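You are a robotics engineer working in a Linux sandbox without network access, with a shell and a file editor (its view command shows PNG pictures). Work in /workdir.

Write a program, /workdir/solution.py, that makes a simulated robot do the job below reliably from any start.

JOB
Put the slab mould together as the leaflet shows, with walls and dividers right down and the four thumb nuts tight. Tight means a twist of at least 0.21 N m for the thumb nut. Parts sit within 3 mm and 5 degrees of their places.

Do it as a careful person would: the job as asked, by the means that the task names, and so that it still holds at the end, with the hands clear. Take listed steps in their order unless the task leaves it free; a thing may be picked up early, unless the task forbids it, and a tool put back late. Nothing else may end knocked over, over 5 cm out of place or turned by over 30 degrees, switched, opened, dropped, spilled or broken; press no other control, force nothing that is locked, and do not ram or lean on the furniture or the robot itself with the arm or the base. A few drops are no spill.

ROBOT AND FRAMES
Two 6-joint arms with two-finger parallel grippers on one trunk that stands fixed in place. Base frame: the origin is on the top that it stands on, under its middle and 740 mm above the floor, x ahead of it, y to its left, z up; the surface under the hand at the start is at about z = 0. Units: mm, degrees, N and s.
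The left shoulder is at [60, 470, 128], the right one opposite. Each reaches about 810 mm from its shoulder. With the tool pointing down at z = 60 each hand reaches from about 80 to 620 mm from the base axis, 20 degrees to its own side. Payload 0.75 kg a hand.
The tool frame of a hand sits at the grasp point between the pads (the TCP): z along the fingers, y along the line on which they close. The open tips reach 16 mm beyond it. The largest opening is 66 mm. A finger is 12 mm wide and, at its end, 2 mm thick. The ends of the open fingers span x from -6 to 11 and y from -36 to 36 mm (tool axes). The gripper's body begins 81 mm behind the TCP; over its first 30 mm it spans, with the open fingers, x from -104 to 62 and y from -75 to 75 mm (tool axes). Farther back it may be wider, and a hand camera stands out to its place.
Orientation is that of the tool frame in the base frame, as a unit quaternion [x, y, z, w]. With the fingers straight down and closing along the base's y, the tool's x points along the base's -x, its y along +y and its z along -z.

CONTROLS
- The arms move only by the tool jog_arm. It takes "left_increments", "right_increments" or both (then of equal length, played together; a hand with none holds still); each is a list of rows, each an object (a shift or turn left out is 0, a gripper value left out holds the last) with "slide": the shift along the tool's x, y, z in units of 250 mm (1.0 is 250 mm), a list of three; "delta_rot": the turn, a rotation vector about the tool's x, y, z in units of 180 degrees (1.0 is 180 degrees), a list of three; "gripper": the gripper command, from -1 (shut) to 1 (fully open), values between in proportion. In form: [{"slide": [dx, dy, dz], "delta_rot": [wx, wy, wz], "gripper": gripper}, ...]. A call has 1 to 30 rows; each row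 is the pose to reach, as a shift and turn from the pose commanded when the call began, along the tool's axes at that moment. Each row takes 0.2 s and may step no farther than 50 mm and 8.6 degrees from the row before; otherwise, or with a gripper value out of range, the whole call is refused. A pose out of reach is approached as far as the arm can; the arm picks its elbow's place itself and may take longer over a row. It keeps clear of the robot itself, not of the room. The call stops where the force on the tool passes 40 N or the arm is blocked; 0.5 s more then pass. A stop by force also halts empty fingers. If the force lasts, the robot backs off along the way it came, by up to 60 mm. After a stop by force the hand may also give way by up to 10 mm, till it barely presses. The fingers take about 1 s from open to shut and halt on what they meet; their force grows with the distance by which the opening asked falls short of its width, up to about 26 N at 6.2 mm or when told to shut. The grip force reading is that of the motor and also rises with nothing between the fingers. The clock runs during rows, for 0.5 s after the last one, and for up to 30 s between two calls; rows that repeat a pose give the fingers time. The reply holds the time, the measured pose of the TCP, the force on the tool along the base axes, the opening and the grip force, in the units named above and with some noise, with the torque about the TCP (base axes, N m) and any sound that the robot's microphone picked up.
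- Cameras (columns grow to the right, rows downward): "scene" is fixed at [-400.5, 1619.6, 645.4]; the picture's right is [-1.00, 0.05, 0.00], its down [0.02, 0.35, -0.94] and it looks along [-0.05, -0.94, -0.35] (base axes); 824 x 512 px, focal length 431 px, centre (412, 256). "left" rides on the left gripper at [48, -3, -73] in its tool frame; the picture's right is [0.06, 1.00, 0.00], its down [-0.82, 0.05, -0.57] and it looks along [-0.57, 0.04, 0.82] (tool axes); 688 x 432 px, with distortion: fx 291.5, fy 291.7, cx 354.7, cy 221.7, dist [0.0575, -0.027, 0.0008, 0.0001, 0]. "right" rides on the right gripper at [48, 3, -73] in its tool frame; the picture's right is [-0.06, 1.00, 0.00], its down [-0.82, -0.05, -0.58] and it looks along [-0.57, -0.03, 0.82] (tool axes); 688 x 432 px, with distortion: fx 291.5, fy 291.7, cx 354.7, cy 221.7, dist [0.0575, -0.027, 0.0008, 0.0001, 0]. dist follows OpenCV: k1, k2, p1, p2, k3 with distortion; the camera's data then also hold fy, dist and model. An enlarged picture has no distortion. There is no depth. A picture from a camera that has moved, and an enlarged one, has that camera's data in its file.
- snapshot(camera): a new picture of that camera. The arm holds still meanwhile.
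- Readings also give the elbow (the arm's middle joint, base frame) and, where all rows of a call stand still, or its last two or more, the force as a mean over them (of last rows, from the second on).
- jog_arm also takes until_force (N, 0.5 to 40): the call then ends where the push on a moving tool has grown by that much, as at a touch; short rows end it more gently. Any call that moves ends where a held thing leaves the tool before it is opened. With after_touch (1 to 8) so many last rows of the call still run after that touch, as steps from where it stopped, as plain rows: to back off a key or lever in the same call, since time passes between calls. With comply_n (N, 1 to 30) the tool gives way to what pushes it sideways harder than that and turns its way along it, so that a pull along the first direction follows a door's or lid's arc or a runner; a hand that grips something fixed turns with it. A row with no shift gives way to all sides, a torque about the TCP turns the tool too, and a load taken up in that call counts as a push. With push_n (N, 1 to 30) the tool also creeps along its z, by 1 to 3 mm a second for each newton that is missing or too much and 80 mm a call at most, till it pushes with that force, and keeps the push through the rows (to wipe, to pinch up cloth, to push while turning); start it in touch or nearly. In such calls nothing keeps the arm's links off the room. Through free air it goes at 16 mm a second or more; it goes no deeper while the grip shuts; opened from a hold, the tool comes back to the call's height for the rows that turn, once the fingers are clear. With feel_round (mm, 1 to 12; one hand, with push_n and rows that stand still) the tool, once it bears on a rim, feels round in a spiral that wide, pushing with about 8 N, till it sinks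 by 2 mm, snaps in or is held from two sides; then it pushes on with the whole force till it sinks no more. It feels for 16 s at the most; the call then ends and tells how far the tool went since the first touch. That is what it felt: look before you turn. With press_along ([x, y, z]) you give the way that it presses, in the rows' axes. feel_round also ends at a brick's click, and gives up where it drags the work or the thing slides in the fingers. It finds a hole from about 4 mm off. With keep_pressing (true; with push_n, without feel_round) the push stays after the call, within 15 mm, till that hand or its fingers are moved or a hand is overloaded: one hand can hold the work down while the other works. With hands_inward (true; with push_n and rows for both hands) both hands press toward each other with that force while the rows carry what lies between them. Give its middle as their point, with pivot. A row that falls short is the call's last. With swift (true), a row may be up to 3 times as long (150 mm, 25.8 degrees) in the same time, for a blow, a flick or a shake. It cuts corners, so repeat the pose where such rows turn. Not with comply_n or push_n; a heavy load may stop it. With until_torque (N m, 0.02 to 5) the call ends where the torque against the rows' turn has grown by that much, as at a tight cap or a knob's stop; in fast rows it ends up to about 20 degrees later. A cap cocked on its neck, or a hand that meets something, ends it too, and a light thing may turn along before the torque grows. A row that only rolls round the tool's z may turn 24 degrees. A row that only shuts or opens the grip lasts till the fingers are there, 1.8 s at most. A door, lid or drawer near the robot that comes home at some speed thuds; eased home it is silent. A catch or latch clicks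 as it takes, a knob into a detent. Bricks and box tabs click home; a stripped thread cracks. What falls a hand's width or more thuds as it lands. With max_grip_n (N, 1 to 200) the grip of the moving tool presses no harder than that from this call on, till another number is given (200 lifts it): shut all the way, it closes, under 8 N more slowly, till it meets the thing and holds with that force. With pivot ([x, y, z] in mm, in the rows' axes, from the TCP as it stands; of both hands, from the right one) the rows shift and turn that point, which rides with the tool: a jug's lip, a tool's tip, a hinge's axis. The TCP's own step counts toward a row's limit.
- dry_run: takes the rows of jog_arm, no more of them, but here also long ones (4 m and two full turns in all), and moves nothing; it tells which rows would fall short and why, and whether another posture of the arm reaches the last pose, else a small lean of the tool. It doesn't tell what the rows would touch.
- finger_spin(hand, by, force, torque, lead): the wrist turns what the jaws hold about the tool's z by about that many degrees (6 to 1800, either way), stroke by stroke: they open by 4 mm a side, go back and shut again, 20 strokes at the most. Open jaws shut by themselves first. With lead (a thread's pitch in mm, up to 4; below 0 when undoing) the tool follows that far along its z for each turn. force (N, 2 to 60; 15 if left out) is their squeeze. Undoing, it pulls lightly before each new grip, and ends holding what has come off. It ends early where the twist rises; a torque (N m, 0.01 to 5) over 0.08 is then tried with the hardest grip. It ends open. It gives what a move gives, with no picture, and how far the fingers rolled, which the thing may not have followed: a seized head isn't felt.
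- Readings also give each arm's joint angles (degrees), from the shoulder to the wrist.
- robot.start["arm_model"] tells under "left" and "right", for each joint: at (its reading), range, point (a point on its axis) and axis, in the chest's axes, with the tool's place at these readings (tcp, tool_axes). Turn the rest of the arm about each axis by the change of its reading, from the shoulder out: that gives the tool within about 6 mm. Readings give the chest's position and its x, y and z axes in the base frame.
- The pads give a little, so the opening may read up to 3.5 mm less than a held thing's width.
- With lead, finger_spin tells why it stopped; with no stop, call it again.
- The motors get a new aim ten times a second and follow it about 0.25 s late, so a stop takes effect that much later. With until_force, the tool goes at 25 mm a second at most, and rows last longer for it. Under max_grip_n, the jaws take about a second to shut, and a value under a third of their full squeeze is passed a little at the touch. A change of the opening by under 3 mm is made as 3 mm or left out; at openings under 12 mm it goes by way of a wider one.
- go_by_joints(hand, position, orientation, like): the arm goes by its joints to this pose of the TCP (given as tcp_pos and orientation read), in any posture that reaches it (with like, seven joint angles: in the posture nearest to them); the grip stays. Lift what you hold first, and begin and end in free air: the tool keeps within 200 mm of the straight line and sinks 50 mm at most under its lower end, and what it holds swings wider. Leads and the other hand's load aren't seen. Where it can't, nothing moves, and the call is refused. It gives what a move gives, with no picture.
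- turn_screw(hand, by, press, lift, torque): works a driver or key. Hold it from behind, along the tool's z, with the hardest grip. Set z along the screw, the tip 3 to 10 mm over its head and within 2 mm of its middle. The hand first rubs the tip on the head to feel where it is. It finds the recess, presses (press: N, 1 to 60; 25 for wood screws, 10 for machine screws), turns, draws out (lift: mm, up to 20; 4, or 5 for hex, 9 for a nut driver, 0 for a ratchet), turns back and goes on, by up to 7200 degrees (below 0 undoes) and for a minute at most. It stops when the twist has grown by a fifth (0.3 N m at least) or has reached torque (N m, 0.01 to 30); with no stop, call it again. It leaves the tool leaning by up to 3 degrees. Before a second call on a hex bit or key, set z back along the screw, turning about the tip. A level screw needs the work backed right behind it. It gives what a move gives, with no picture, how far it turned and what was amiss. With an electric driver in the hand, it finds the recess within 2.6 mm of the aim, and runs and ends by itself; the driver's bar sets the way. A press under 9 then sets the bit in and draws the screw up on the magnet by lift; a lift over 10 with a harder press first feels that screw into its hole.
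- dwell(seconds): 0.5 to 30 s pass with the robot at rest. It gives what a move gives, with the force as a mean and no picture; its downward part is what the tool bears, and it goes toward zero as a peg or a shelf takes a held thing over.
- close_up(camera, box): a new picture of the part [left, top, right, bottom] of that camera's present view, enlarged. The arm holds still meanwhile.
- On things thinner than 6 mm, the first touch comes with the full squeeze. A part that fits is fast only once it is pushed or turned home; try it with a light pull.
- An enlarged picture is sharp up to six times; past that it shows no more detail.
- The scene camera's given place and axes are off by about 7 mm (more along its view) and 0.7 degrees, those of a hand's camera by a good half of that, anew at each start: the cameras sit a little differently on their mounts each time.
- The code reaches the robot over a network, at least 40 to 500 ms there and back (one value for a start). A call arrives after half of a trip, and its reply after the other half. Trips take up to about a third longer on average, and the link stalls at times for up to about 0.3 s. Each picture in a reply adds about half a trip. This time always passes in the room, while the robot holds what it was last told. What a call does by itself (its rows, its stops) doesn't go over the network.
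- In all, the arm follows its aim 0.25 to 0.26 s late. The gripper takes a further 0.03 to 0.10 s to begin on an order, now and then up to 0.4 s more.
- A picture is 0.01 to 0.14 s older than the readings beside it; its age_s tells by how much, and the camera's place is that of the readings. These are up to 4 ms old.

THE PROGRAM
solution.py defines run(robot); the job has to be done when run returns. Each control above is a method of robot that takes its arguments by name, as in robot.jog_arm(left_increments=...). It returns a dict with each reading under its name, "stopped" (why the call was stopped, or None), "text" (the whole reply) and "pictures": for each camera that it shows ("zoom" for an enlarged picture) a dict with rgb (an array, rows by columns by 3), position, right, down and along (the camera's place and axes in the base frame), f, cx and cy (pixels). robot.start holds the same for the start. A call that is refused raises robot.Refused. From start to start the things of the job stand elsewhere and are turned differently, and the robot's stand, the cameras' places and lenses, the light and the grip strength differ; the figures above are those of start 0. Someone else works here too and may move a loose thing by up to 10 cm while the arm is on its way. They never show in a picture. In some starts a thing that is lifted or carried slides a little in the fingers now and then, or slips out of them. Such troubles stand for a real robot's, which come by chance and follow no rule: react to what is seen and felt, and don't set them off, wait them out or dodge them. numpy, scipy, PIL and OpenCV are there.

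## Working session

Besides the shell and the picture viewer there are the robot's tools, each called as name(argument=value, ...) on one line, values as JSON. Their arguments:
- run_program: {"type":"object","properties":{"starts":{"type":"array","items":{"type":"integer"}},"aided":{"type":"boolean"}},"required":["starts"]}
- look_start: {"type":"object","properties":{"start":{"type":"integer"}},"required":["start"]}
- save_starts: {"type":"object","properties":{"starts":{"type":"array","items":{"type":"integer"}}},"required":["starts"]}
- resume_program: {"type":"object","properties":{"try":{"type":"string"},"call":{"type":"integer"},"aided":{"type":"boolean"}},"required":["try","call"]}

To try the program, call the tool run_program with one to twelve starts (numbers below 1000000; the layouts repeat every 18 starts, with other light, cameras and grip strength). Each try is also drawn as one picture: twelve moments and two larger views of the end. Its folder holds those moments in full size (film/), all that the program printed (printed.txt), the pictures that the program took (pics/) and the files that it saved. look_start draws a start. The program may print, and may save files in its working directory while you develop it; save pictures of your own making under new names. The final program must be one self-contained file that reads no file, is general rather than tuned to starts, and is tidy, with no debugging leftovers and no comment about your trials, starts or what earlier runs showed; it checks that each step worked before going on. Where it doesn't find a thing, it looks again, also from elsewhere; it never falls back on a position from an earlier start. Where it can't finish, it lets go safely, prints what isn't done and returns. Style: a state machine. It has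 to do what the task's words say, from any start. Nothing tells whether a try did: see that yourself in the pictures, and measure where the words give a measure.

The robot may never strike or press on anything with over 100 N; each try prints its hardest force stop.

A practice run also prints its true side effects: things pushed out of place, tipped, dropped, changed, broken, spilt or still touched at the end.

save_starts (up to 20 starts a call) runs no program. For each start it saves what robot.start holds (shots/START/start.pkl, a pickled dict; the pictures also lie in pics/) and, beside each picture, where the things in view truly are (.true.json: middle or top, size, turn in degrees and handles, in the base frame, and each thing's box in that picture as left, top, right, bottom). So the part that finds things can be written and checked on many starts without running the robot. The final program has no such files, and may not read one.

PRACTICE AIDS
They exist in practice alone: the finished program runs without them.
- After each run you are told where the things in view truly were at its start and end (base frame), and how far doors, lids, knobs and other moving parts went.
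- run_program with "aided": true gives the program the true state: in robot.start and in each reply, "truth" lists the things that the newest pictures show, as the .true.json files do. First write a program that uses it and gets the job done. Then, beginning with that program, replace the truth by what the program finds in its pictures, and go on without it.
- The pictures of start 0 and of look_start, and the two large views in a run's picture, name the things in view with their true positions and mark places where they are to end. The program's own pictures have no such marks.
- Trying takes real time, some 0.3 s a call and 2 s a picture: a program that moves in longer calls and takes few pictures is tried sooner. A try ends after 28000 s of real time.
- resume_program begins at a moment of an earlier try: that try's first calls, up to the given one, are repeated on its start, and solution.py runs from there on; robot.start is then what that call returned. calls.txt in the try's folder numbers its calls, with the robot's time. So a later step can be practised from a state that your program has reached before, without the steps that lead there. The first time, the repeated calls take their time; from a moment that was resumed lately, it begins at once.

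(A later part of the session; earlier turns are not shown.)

run_program(starts=[217,223,5001,5003,5006,5008,5011,6002,6005,6009,7004,8007], aided=true)

```text
start 217: the program ran to its end; ended at 1852 s after 940 calls; force stops 0; side effects: none; picture: runs/027_start217/film.png
truly, at the start (base frame, mm): mould base middle [291.0, 17.0, 41.0], turned -28.0 degrees; side wall middle [330.0, 352.0, 37.0], turned -180.0 degrees; end wall middle [330.0, 301.0, 37.0], turned -180.0 degrees; long divider middle [330.0, 257.0, 43.0], turned -180.0 degrees; short divider middle [330.0, 217.0, 43.0], turned -180.0 degrees; side wall middle [331.0, -319.0, 37.0], turned -4.0 degrees; end wall middle [335.0, -268.0, 37.0], turned -4.0 degrees; long divider middle [338.0, -224.0, 43.0], turned -4.0 degrees; short divider middle [341.0, -184.0, 43.0], turned -4.0 degrees; thumb nut middle [272.0, 399.0, 21.0], turned 146.0 degrees; thumb nut middle [283.0, -385.0, 21.0], turned 12.0 degrees; thumb nut middle [364.0, 406.0, 21.0], turned 90.0 degrees; thumb nut middle [361.0, -375.0, 21.0], turned 86.0 degrees; plate stand middle [334.0, -275.0, 13.0], turned -94.0 degrees; plate stand middle [330.0, 308.0, 13.0], turned -90.0 degrees; slab mould leaflet middle [592.0, 57.0, 133.0], turned -90.0 degrees
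truly, at the end (base frame, mm): mould base middle [305.0, 39.0, 41.0], turned -19.0 degrees; side wall middle [330.0, 111.0, 45.0], turned 161.0 degrees; end wall middle [207.0, 72.0, 45.0], turned -109.0 degrees; long divider middle [313.0, 61.0, 51.0], turned -19.0 degrees; short divider middle [337.0, 29.0, 51.0], turned 71.0 degrees; side wall middle [281.0, -33.0, 45.0], turned -19.0 degrees; end wall middle [403.0, 6.0, 45.0], turned 71.0 degrees; long divider middle [298.0, 17.0, 51.0], turned 161.0 degrees; short divider middle [274.0, 49.0, 51.0], turned 71.0 degrees; thumb nut middle [217.0, 149.0, 79.0], turned -123.0 degrees; thumb nut middle [168.0, 6.0, 79.0], turned -158.0 degrees; thumb nut middle [394.0, -71.0, 79.0], turned -96.0 degrees; plate stand middle [330.0, 308.0, 13.0], turned -90.0 degrees; plate stand middle [334.0, -277.0, 13.0], turned -94.0 degrees; slab mould leaflet middle [592.0, 57.0, 133.0], turned -90.0 degrees

start 223: the program ran to its end; ended at 592 s after 363 calls; force stops 0; side effects: none; picture: runs/027_start223/film.png
truly, at the start (base frame, mm): mould base middle [250.0, 19.0, 41.0], turned 16.0 degrees; side wall middle [245.0, 337.0, 37.0], turned -173.0 degrees; end wall middle [251.0, 287.0, 37.0], turned -173.0 degrees; long divider middle [256.0, 243.0, 43.0], turned -173.0 degrees; short divider middle [261.0, 203.0, 43.0], turned -173.0 degrees; side wall middle [280.0, -312.0, 37.0], turned 0.0 degrees; end wall middle [280.0, -261.0, 37.0], turned 0.0 degrees; long divider middle [280.0, -217.0, 43.0], turned 0.0 degrees; short divider middle [280.0, -177.0, 43.0], turned 0.0 degrees; thumb nut middle [244.0, 375.0, 21.0], turned -156.0 degrees; thumb nut middle [262.0, -371.0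, 21.0], turned 66.0 degrees; thumb nut middle [312.0, 408.0, 14.0], turned -82.0 degrees; thumb nut middle [314.0, -366.0, 21.0], turned 90.0 degrees; slab mould leaflet middle [531.0, 69.0, 133.0], turned -89.0 degrees; plate stand middle [280.0, -268.0, 13.0], turned -90.0 degrees; plate stand middle [250.0, 294.0, 13.0], turned -83.0 degrees
truly, at the end (base frame, mm): mould base middle [265.0, 7.0, 41.0], turned 8.0 degrees; side wall middle [255.0, 82.0, 45.0], turned -172.0 degrees; end wall middle [367.0, 23.0, 45.0], turned 98.0 degrees; long divider middle [262.0, 30.0, 51.0], turned 8.0 degrees; short divider middle [298.0, 12.0, 51.0], turned -82.0 degrees; side wall middle [276.0, -68.0, 45.0], turned 8.0 degrees; end wall middle [162.0, -7.0, 45.0], turned -82.0 degrees; long divider middle [269.0, -16.0, 51.0], turned -172.0 degrees; short divider middle [233.0, 2.0, 51.0], turned 98.0 degrees; thumb nut middle [244.0, 376.0, 21.0], turned -156.0 degrees; thumb nut middle [262.0, -372.0, 21.0], turned 66.0 degrees; thumb nut middle [314.0, -367.0, 21.0], turned 90.0 degrees; plate stand middle [250.0, 294.0, 13.0], turned -83.0 degrees; plate stand middle [280.0, -269.0, 13.0], turned -90.0 degrees; face cloth middle [261.0, -557.0, 20.0], its own corners [[281.0, -484.0, 5.0], [205.0, -546.0, 3.0], [239.0, -701.0, 3.0], [358.0, -496.0, 5.0]], 35% lying open; slab mould leaflet middle [531.0, 69.0, 133.0], turned -89.0 degrees
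Not done: 4 x thumb nut

start 5001: the program ran to its end; ended at 196 s after 76 calls; force stops 0; side effects: none; picture: runs/027_start5001/film.png
truly, at the start (base frame, mm): mould base middle [254.0, 18.0, 41.0], turned -100.0 degrees; side wall middle [335.0, 357.0, 37.0], turned 179.0 degrees; end wall middle [334.0, 306.0, 37.0], turned 179.0 degrees; long divider middle [333.0, 262.0, 43.0], turned 179.0 degrees; short divider middle [332.0, 222.0, 43.0], turned 179.0 degrees; side wall middle [330.0, -312.0, 37.0], turned 0.0 degrees; end wall middle [330.0, -261.0, 37.0], turned 0.0 degrees; long divider middle [330.0, -217.0, 43.0], turned 0.0 degrees; short divider middle [330.0, -177.0, 43.0], turned 0.0 degrees; thumb nut middle [294.0, 438.0, 14.0], turned 20.0 degrees; thumb nut middle [370.0, 410.0, 21.0], turned 89.0 degrees; thumb nut middle [403.0, -403.0, 14.0], turned -99.0 degrees; plate stand middle [334.0, 313.0, 13.0], turned -91.0 degrees; plate stand middle [330.0, -268.0, 13.0], turned -90.0 degrees; slab mould leaflet middle [575.0, 69.0, 133.0], turned -92.0 degrees
truly, at the end (base frame, mm): mould base middle [254.0, 18.0, 41.0], turned -100.0 degrees; side wall middle [351.0, 332.0, 51.0], turned 170.0 degrees; end wall middle [334.0, 306.0, 37.0], turned 179.0 degrees; long divider middle [333.0, 262.0, 43.0], turned 179.0 degrees; short divider middle [332.0, 222.0, 43.0], turned 179.0 degrees; side wall middle [337.0, -200.0, 99.0], turned -33.0 degrees; end wall middle [330.0, -260.0, 37.0], turned 0.0 degrees; long divider middle [331.0, -214.0, 43.0], turned 0.0 degrees; short divider middle [328.0, -174.0, 43.0], turned 0.0 degrees; thumb nut middle [294.0, 438.0, 14.0], turned 20.0 degrees; thumb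 nut middle [258.0, -351.0, 11.0], turned -75.0 degrees; thumb nut middle [370.0, 410.0, 21.0], turned 89.0 degrees; thumb nut middle [403.0, -403.0, 14.0], turned -99.0 degrees; plate stand middle [334.0, 313.0, 13.0], turned -91.0 degrees; plate stand middle [330.0, -267.0, 13.0], turned -90.0 degrees; face cloth middle [311.0, -557.0, 20.0], its own corners [[330.0, -484.0, 5.0], [255.0, -546.0, 3.0], [289.0, -701.0, 3.0], [407.0, -496.0, 5.0]], 35% lying open

start 5003: the program ran to its end; ended at 215 s after 97 calls; force stops 0; side effects: none; picture: runs/027_start5003/film.png
truly, at the start (base frame, mm): mould base middle [277.0, 62.0, 41.0], turned 157.0 degrees; side wall middle [300.0, 409.0, 37.0], turned 179.0 degrees; end wall middle [299.0, 358.0, 37.0], turned 179.0 degrees; long divider middle [298.0, 314.0, 43.0], turned 179.0 degrees; short divider middle [297.0, 274.0, 43.0], turned 179.0 degrees; side wall middle [330.0, -262.0, 37.0], turned 0.0 degrees; end wall middle [330.0, -211.0, 37.0], turned 0.0 degrees; long divider middle [330.0, -167.0, 43.0], turned 0.0 degrees; short divider middle [330.0, -127.0, 43.0], turned 0.0 degrees; thumb nut middle [296.0, 464.0, 21.0], turned -114.0 degrees; thumb nut middle [293.0, -303.0, 21.0], turned -46.0 degrees; thumb nut middle [349.0, 493.0, 13.0], turned -13.0 degrees; thumb nut middle [402.0, -302.0, 11.0], turned 80.0 degrees; slab mould leaflet middle [574.0, 17.0, 133.0], turned -93.0 degrees; plate stand middle [330.0, -218.0, 13.0], turned -90.0 degrees; plate stand middle [299.0, 365.0, 13.0], turned -91.0 degrees
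truly, at the end (base frame, mm): mould base middle [288.0, 45.0, 41.0], turned 165.0 degrees; side wall middle [317.0, 375.0, 51.0], turned 177.0 degrees; end wall middle [299.0, 356.0, 37.0], turned 179.0 degrees; long divider middle [298.0, 314.0, 43.0], turned 179.0 degrees; short divider middle [297.0, 274.0, 43.0], turned 179.0 degrees; side wall middle [330.0, -263.0, 37.0], turned 0.0 degrees; end wall middle [330.0, -211.0, 37.0], turned 0.0 degrees; long divider middle [330.0, -167.0, 43.0], turned 0.0 degrees; short divider middle [330.0, -128.0, 43.0], turned 0.0 degrees; thumb nut middle [296.0, 464.0, 21.0], turned -114.0 degrees; thumb nut middle [293.0, -303.0, 21.0], turned -46.0 degrees; thumb nut middle [349.0, 493.0, 13.0], turned -13.0 degrees; thumb nut middle [402.0, -302.0, 11.0], turned 81.0 degrees; plate stand middle [299.0, 365.0, 13.0], turned -91.0 degrees; face cloth middle [311.0, -507.0, 20.0], its own corners [[331.0, -434.0, 5.0], [255.0, -496.0, 3.0], [289.0, -651.0, 3.0], [408.0, -446.0, 5.0]], 35% lying open; plate stand middle [330.0, -218.0, 13.0], turned -90.0 degrees

start 5006: the program ran to its end; ended at 155 s after 76 calls; force stops 0; side effects: none; picture: runs/027_start5006/film.png
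truly, at the start (base frame, mm): mould base middle [248.0, -26.0, 41.0], turned -173.0 degrees; side wall middle [278.0, 330.0, 37.0], turned 169.0 degrees; end wall middle [269.0, 280.0, 37.0], turned 169.0 degrees; long divider middle [260.0, 237.0, 43.0], turned 169.0 degrees; short divider middle [253.0, 198.0, 43.0], turned 169.0 degrees; side wall middle [283.0, -325.0, 37.0], turned 0.0 degrees; end wall middle [283.0, -274.0, 37.0], turned 0.0 degrees; long divider middle [283.0, -230.0, 43.0], turned 0.0 degrees; short divider middle [283.0, -190.0, 43.0], turned 0.0 degrees; thumb nut middle [322.0, 377.0, 21.0], turned 79.0 degrees; thumb nut middle [330.0, -378.0, 21.0], turned 67.0 degrees; plate stand middle [283.0, -281.0, 13.0], turned -90.0 degrees; plate stand middle [270.0, 287.0, 13.0], turned -101.0 degrees; slab mould leaflet middle [542.0, -31.0, 133.0], turned -89.0 degrees; face cloth middle [261.0, -557.0, 20.0], its own corners [[281.0, -484.0, 5.0], [205.0, -546.0, 3.0], [239.0, -701.0, 3.0], [358.0, -496.0, 5.0]], 35% lying open
truly, at the end (base frame, mm): mould base middle [248.0, -26.0, 41.0], turned -173.0 degrees; side wall middle [265.0, 207.0, 51.0], turned 168.0 degrees; end wall middle [269.0, 281.0, 37.0], turned 169.0 degrees; long divider middle [262.0, 240.0, 43.0], turned 169.0 degrees; short divider middle [252.0, 195.0, 43.0], turned 169.0 degrees; side wall middle [292.0, -247.0, 49.0], turned 0.0 degrees; end wall middle [283.0, -275.0, 37.0], turned 0.0 degrees; long divider middle [283.0, -226.0, 43.0], turned 0.0 degrees; short divider middle [283.0, -189.0, 43.0], turned 0.0 degrees; thumb nut middle [245.0, 405.0, 21.0], turned 45.0 degrees; thumb nut middle [249.0, -379.0, 21.0], turned 90.0 degrees; thumb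 nut middle [322.0, 377.0, 21.0], turned 79.0 degrees; thumb nut middle [330.0, -377.0, 21.0], turned 67.0 degrees; plate stand middle [270.0, 287.0, 13.0], turned -101.0 degrees; plate stand middle [283.0, -280.0, 13.0], turned -90.0 degrees; face cloth middle [261.0, -557.0, 20.0], its own corners [[281.0, -484.0, 5.0], [205.0, -546.0, 3.0], [239.0, -701.0, 3.0], [358.0, -496.0, 5.0]], 35% lying open

start 5008: the program ran to its end; ended at 173 s after 87 calls; force stops 0; side effects: none; picture: runs/027_start5008/film.png
truly, at the start (base frame, mm): mould base middle [288.0, 29.0, 41.0], turned -165.0 degrees; side wall middle [336.0, 350.0, 37.0], turned 177.0 degrees; end wall middle [333.0, 300.0, 37.0], turned 177.0 degrees; long divider middle [331.0, 256.0, 43.0], turned 177.0 degrees; short divider middle [329.0, 216.0, 43.0], turned 177.0 degrees; side wall middle [330.0, -312.0, 37.0], turned 0.0 degrees; end wall middle [330.0, -261.0, 37.0], turned 0.0 degrees; long divider middle [330.0, -217.0, 43.0], turned 0.0 degrees; short divider middle [330.0, -177.0, 43.0], turned 0.0 degrees; thumb nut middle [315.0, 439.0, 14.0], turned 164.0 degrees; thumb nut middle [296.0, -366.0, 21.0], turned 90.0 degrees; thumb nut middle [373.0, 403.0, 21.0], turned 87.0 degrees; thumb nut middle [369.0, -382.0, 21.0], turned -172.0 degrees; plate stand middle [334.0, 306.0, 13.0], turned -93.0 degrees; plate stand middle [330.0, -268.0, 13.0], turned -90.0 degrees; slab mould leaflet middle [589.0, 32.0, 133.0], turned -90.0 degrees
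truly, at the end (base frame, mm): mould base middle [258.0, 16.0, 41.0], turned -171.0 degrees; side wall middle [311.0, 273.0, 50.0], turned 177.0 degrees; end wall middle [335.0, 298.0, 37.0], turned 177.0 degrees; long divider middle [331.0, 252.0, 43.0], turned 177.0 degrees; short divider middle [330.0, 216.0, 43.0], turned 177.0 degrees; side wall middle [332.0, -293.0, 51.0], turned 0.0 degrees; end wall middle [330.0, -261.0, 37.0], turned 0.0 degrees; long divider middle [330.0, -217.0, 43.0], turned 0.0 degrees; short divider middle [330.0, -177.0, 43.0], turned 0.0 degrees; thumb nut middle [315.0, 439.0, 14.0], turned 164.0 degrees; thumb nut middle [296.0, -366.0, 21.0], turned 90.0 degrees; thumb nut middle [373.0, 402.0, 21.0], turned 87.0 degrees; thumb nut middle [369.0, -382.0, 21.0], turned -172.0 degrees; plate stand middle [334.0, 306.0, 13.0], turned -93.0 degrees; plate stand middle [330.0, -268.0, 13.0], turned -90.0 degrees; face cloth middle [311.0, -557.0, 20.0], its own corners [[330.0, -484.0, 5.0], [255.0, -546.0, 3.0], [289.0, -701.0, 3.0], [407.0, -496.0, 5.0]], 35% lying open

start 5011: the program ran to its end; ended at 187 s after 87 calls; force stops 0; side effects: none; picture: runs/027_start5011/film.png
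truly, at the start (base frame, mm): mould base middle [250.0, 19.0, 41.0], turned 16.0 degrees; side wall middle [245.0, 337.0, 37.0], turned -173.0 degrees; end wall middle [251.0, 287.0, 37.0], turned -173.0 degrees; long divider middle [256.0, 243.0, 43.0], turned -173.0 degrees; short divider middle [261.0, 203.0, 43.0], turned -173.0 degrees; side wall middle [280.0, -312.0, 37.0], turned 0.0 degrees; end wall middle [280.0, -261.0, 37.0], turned 0.0 degrees; long divider middle [280.0, -217.0, 43.0], turned 0.0 degrees; short divider middle [280.0, -177.0, 43.0], turned 0.0 degrees; thumb nut middle [262.0, -371.0, 21.0], turned 66.0 degrees; thumb nut middle [312.0, 408.0, 14.0], turned -82.0 degrees; thumb nut middle [314.0, -366.0, 21.0], turned 90.0 degrees; slab mould leaflet middle [531.0, 69.0, 133.0], turned -89.0 degrees; plate stand middle [250.0, 294.0, 13.0], turned -83.0 degrees; plate stand middle [280.0, -268.0, 13.0], turned -90.0 degrees
truly, at the end (base frame, mm): mould base middle [265.0, 7.0, 41.0], turned 8.0 degrees; side wall middle [269.0, 265.0, 49.0], turned -173.0 degrees; end wall middle [249.0, 287.0, 37.0], turned -173.0 degrees; long divider middle [256.0, 238.0, 43.0], turned -173.0 degrees; short divider middle [261.0, 200.0, 43.0], turned -173.0 degrees; side wall middle [258.0, -308.0, 34.0], turned -10.0 degrees; end wall middle [280.0, -261.0, 37.0], turned 0.0 degrees; long divider middle [280.0, -217.0, 43.0], turned 0.0 degrees; short divider middle [280.0, -177.0, 43.0], turned 0.0 degrees; thumb nut middle [244.0, 375.0, 21.0], turned -157.0 degrees; thumb nut middle [262.0, -371.0, 21.0], turned 66.0 degrees; thumb nut middle [312.0, 408.0, 14.0], turned -82.0 degrees; thumb nut middle [314.0, -366.0, 21.0], turned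 90.0 degrees; plate stand middle [250.0, 292.0, 13.0], turned -83.0 degrees; plate stand middle [280.0, -268.0, 13.0], turned -90.0 degrees; face cloth middle [261.0, -557.0, 20.0], its own corners [[281.0, -484.0, 5.0], [205.0, -546.0, 3.0], [239.0, -701.0, 3.0], [358.0, -496.0, 5.0]], 35% lying open

start 6002: the program ran to its end; ended at 340 s after 182 calls; force stops 0; side effects: none; picture: runs/027_start6002/film.png
truly, at the start (base frame, mm): mould base middle [276.0, 23.0, 41.0], turned -163.0 degrees; side wall middle [317.0, 344.0, 37.0], turned 167.0 degrees; end wall middle [306.0, 294.0, 37.0], turned 167.0 degrees; long divider middle [296.0, 251.0, 43.0], turned 167.0 degrees; short divider middle [288.0, 212.0, 43.0], turned 167.0 degrees; side wall middle [330.0, -312.0, 37.0], turned 0.0 degrees; end wall middle [330.0, -261.0, 37.0], turned 0.0 degrees; long divider middle [330.0, -217.0, 43.0], turned 0.0 degrees; short divider middle [330.0, -177.0, 43.0], turned 0.0 degrees; thumb nut middle [272.0, 415.0, 21.0], turned 78.0 degrees; thumb nut middle [271.0, -358.0, 21.0], turned -145.0 degrees; thumb nut middle [372.0, 378.0, 21.0], turned -45.0 degrees; thumb nut middle [383.0, -373.0, 21.0], turned 92.0 degrees; plate stand middle [330.0, -268.0, 13.0], turned -90.0 degrees; plate stand middle [307.0, 301.0, 13.0], turned -103.0 degrees; slab mould leaflet middle [595.0, -28.0, 133.0], turned -90.0 degrees
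truly, at the end (base frame, mm): mould base middle [287.0, 8.0, 41.0], turned -170.0 degrees; side wall middle [275.0, 82.0, 45.0], turned -170.0 degrees; end wall middle [364.0, 217.0, 42.0], turned 165.0 degrees; long divider middle [297.0, 254.0, 43.0], turned 167.0 degrees; short divider middle [286.0, 209.0, 43.0], turned 167.0 degrees; side wall middle [300.0, -66.0, 45.0], turned 10.0 degrees; end wall middle [336.0, -114.0, 6.0], turned 10.0 degrees; long divider middle [330.0, -217.0, 43.0], turned 0.0 degrees; short divider middle [330.0, -180.0, 43.0], turned 0.0 degrees; thumb nut middle [273.0, 415.0, 21.0], turned 78.0 degrees; thumb nut middle [271.0, -358.0, 21.0], turned -145.0 degrees; thumb nut middle [372.0, 378.0, 21.0], turned -45.0 degrees; thumb nut middle [383.0, -373.0, 21.0], turned 92.0 degrees; plate stand middle [307.0, 300.0, 13.0], turned -103.0 degrees; plate stand middle [330.0, -268.0, 13.0], turned -90.0 degrees; face cloth middle [311.0, -557.0, 20.0], its own corners [[330.0, -484.0, 5.0], [255.0, -546.0, 3.0], [289.0, -701.0, 3.0], [407.0, -496.0, 5.0]], 35% lying open

start 6005: the program ran to its end; ended at 345 s after 158 calls; force stops 0; side effects: none; picture: runs/027_start6005/film.png
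truly, at the start (base frame, mm): mould base middle [226.0, -1.0, 41.0], turned 17.0 degrees; side wall middle [276.0, 351.0, 37.0], turned 172.0 degrees; end wall middle [269.0, 300.0, 37.0], turned 172.0 degrees; long divider middle [263.0, 257.0, 43.0], turned 172.0 degrees; short divider middle [258.0, 217.0, 43.0], turned 172.0 degrees; side wall middle [294.0, -316.0, 37.0], turned 10.0 degrees; end wall middle [285.0, -266.0, 37.0], turned 10.0 degrees; long divider middle [277.0, -223.0, 43.0], turned 10.0 degrees; short divider middle [270.0, -183.0, 43.0], turned 10.0 degrees; thumb nut middle [304.0, 429.0, 13.0], turned 0.0 degrees; thumb nut middle [270.0, -375.0, 21.0], turned 100.0 degrees; thumb nut middle [362.0, 404.0, 14.0], turned 82.0 degrees; thumb nut middle [337.0, -363.0, 21.0], turned 100.0 degrees; plate stand middle [286.0, -273.0, 13.0], turned -80.0 degrees; slab mould leaflet middle [546.0, 14.0, 133.0], turned -85.0 degrees; plate stand middle [270.0, 307.0, 13.0], turned -98.0 degrees
truly, at the end (base frame, mm): mould base middle [252.0, 6.0, 41.0], turned 9.0 degrees; side wall middle [240.0, 81.0, 45.0], turned -171.0 degrees; end wall middle [345.0, 184.0, 42.0], turned -74.0 degrees; long divider middle [264.0, 260.0, 43.0], turned 172.0 degrees; short divider middle [232.0, 224.0, 43.0], turned 172.0 degrees; side wall middle [264.0, -68.0, 45.0], turned 9.0 degrees; end wall middle [284.0, -255.0, 51.0], turned 6.0 degrees; long divider middle [277.0, -223.0, 43.0], turned 10.0 degrees; short divider middle [270.0, -183.0, 43.0], turned 10.0 degrees; thumb nut middle [304.0, 429.0, 13.0], turned 0.0 degrees; thumb nut middle [270.0, -375.0, 21.0], turned 100.0 degrees; thumb nut middle [337.0, -364.0, 21.0], turned 100.0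 degrees; plate stand middle [270.0, 307.0, 13.0], turned -98.0 degrees; plate stand middle [286.0, -273.0, 13.0], turned -80.0 degrees; face cloth middle [261.0, -557.0, 20.0], its own corners [[280.0, -484.0, 5.0], [205.0, -546.0, 3.0], [239.0, -701.0, 3.0], [357.0, -496.0, 5.0]], 35% lying open; slab mould leaflet middle [546.0, 14.0, 133.0], turned -85.0 degrees

start 6009: the program ran to its end; ended at 335 s after 164 calls; force stops 0; side effects: none; picture: runs/027_start6009/film.png
truly, at the start (base frame, mm): mould base middle [254.0, 18.0, 41.0], turned -100.0 degrees; side wall middle [335.0, 357.0, 37.0], turned 179.0 degrees; end wall middle [334.0, 306.0, 37.0], turned 179.0 degrees; long divider middle [333.0, 262.0, 43.0], turned 179.0 degrees; short divider middle [332.0, 222.0, 43.0], turned 179.0 degrees; side wall middle [330.0, -312.0, 37.0], turned 0.0 degrees; end wall middle [330.0, -261.0, 37.0], turned 0.0 degrees; long divider middle [330.0, -217.0, 43.0], turned 0.0 degrees; short divider middle [330.0, -177.0, 43.0], turned 0.0 degrees; thumb nut middle [294.0, 438.0, 14.0], turned 20.0 degrees; thumb nut middle [370.0, 410.0, 21.0], turned 89.0 degrees; thumb nut middle [403.0, -403.0, 14.0], turned -99.0 degrees; plate stand middle [330.0, -268.0, 13.0], turned -90.0 degrees; plate stand middle [334.0, 313.0, 13.0], turned -91.0 degrees; slab mould leaflet middle [575.0, 70.0, 133.0], turned -92.0 degrees
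truly, at the end (base frame, mm): mould base middle [254.0, 19.0, 41.0], turned -100.0 degrees; side wall middle [328.0, 6.0, 45.0], turned 80.0 degrees; end wall middle [337.0, 289.0, 51.0], turned 179.0 degrees; long divider middle [333.0, 262.0, 43.0], turned 179.0 degrees; short divider middle [332.0, 222.0, 43.0], turned 179.0 degrees; side wall middle [180.0, 33.0, 45.0], turned -100.0 degrees; end wall middle [312.0, -196.0, 51.0], turned -5.0 degrees; long divider middle [330.0, -217.0, 43.0], turned 0.0 degrees; short divider middle [330.0, -177.0, 43.0], turned 0.0 degrees; thumb nut middle [294.0, 438.0, 14.0], turned 20.0 degrees; thumb nut middle [259.0, -351.0, 11.0], turned -75.0 degrees; thumb nut middle [370.0, 410.0, 21.0], turned 89.0 degrees; thumb nut middle [403.0, -403.0, 14.0], turned -99.0 degrees; plate stand middle [334.0, 313.0, 13.0], turned -91.0 degrees; plate stand middle [330.0, -268.0, 13.0], turned -90.0 degrees; face cloth middle [311.0, -557.0, 20.0], its own corners [[331.0, -484.0, 5.0], [255.0, -546.0, 3.0], [289.0, -701.0, 3.0], [408.0, -496.0, 5.0]], 35% lying open

start 7004: the program ran to its end; ended at 448 s after 229 calls; force stops 0; side effects: none; picture: runs/027_start7004/film.png
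truly, at the start (base frame, mm): mould base middle [248.0, -26.0, 41.0], turned -173.0 degrees; side wall middle [278.0, 330.0, 37.0], turned 169.0 degrees; end wall middle [269.0, 280.0, 37.0], turned 169.0 degrees; long divider middle [260.0, 237.0, 43.0], turned 169.0 degrees; short divider middle [253.0, 198.0, 43.0], turned 169.0 degrees; side wall middle [283.0, -325.0, 37.0], turned 0.0 degrees; end wall middle [283.0, -274.0, 37.0], turned 0.0 degrees; long divider middle [283.0, -230.0, 43.0], turned 0.0 degrees; short divider middle [283.0, -190.0, 43.0], turned 0.0 degrees; thumb nut middle [245.0, 405.0, 21.0], turned 45.0 degrees; thumb nut middle [322.0, 377.0, 21.0], turned 79.0 degrees; thumb nut middle [330.0, -378.0, 21.0], turned 67.0 degrees; plate stand middle [270.0, 287.0, 13.0], turned -101.0 degrees; plate stand middle [283.0, -281.0, 13.0], turned -90.0 degrees; slab mould leaflet middle [542.0, -31.0, 133.0], turned -89.0 degrees
truly, at the end (base frame, mm): mould base middle [248.0, -26.0, 41.0], turned -173.0 degrees; side wall middle [238.0, 49.0, 45.0], turned -173.0 degrees; end wall middle [146.0, -40.0, 45.0], turned -82.0 degrees; long divider middle [276.0, 110.0, 103.0], turned -92.0 degrees; short divider middle [253.0, 201.0, 43.0], turned 169.0 degrees; side wall middle [258.0, -101.0, 45.0], turned 7.0 degrees; end wall middle [351.0, -12.0, 45.0], turned 97.0 degrees; long divider middle [349.0, -138.0, 15.0], turned 7.0 degrees; short divider middle [280.0, -194.0, 43.0], turned 0.0 degrees; thumb nut middle [246.0, 405.0, 21.0], turned 45.0 degrees; thumb nut middle [249.0, -380.0, 21.0], turned 90.0 degrees; thumb nut middle [322.0, 378.0, 21.0], turned 79.0 degrees; thumb nut middle [330.0, -379.0, 21.0], turned 67.0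 degrees; plate stand middle [270.0, 288.0, 13.0], turned -101.0 degrees; plate stand middle [283.0, -282.0, 13.0], turned -90.0 degrees; face cloth middle [261.0, -557.0, 20.0], its own corners [[281.0, -484.0, 5.0], [205.0, -546.0, 3.0], [239.0, -701.0, 3.0], [358.0, -496.0, 5.0]], 35% lying open

start 8007: the program ran to its end; ended at 571 s after 329 calls; force stops 0; side effects: none; picture: runs/027_start8007/film.png
truly, at the start (base frame, mm): mould base middle [254.0, 18.0, 41.0], turned -100.0 degrees; side wall middle [335.0, 357.0, 37.0], turned 179.0 degrees; end wall middle [334.0, 306.0, 37.0], turned 179.0 degrees; long divider middle [333.0, 262.0, 43.0], turned 179.0 degrees; short divider middle [332.0, 222.0, 43.0], turned 179.0 degrees; side wall middle [330.0, -312.0, 37.0], turned 0.0 degrees; end wall middle [330.0, -261.0, 37.0], turned 0.0 degrees; long divider middle [330.0, -217.0, 43.0], turned 0.0 degrees; short divider middle [330.0, -177.0, 43.0], turned 0.0 degrees; thumb nut middle [294.0, 438.0, 14.0], turned 20.0 degrees; thumb nut middle [370.0, 410.0, 21.0], turned 89.0 degrees; thumb nut middle [403.0, -403.0, 14.0], turned -99.0 degrees; plate stand middle [330.0, -268.0, 13.0], turned -90.0 degrees; slab mould leaflet middle [575.0, 70.0, 133.0], turned -92.0 degrees; plate stand middle [334.0, 313.0, 13.0], turned -91.0 degrees
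truly, at the end (base frame, mm): mould base middle [254.0, 18.0, 41.0], turned -100.0 degrees; side wall middle [329.0, 4.0, 45.0], turned 80.0 degrees; end wall middle [274.0, 120.0, 45.0], turned 169.0 degrees; long divider middle [277.0, 13.0, 51.0], turned -100.0 degrees; short divider middle [351.0, 165.0, 15.0], turned 176.0 degrees; side wall middle [180.0, 32.0, 45.0], turned -100.0 degrees; end wall middle [236.0, -84.0, 45.0], turned -11.0 degrees; long divider middle [232.0, 23.0, 51.0], turned 79.0 degrees; short divider middle [396.0, -62.0, 13.0], turned -10.0 degrees; thumb nut middle [294.0, 438.0, 14.0], turned 22.0 degrees; thumb nut middle [258.0, -351.0, 11.0], turned -75.0 degrees; thumb nut middle [370.0, 410.0, 21.0], turned 89.0 degrees; thumb nut middle [403.0, -403.0, 14.0], turned -99.0 degrees; plate stand middle [334.0, 312.0, 13.0], turned -91.0 degrees; plate stand middle [330.0, -270.0, 13.0], turned -90.0 degrees; face cloth middle [311.0, -557.0, 20.0], its own corners [[331.0, -484.0, 5.0], [255.0, -546.0, 3.0], [289.0, -701.0, 3.0], [408.0, -496.0, 5.0]], 35% lying open
```

```bash
cd /workdir && ls && ls runs | tail -30 && wc -l src/*.py
```

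```text
build.sh
dev
mont.py
pics
res.sh
runs
shots
solution.py
src
src_018
src_021
src_026
start0
tab.py
v
025_start2005
025_start2016
025_start3006
025_start3013
025_start4000
025_start4009
026_start216
026_start217
026_start218
026_start219
026_start220
026_start221
026_start222
026_start223
026_start224
026_start225
026_start226
026_start227
027_start217
027_start223
027_start5001
027_start5003
027_start5006
027_start5008
027_start5011
027_start6002
027_start6005
027_start6009
027_start7004
027_start8007
   108 src/a_head.py
   158 src/b_shapes.py
   238 src/c_vision.py
   381 src/d_arm.py
   160 src/e_survey.py
   115 src/f_room.py
   141 src/g_cell.py
   261 src/h_mould.py
   164 src/i_place.py
   421 src/j_nuts.py
   262 src/k_job.py
  2409 total
```

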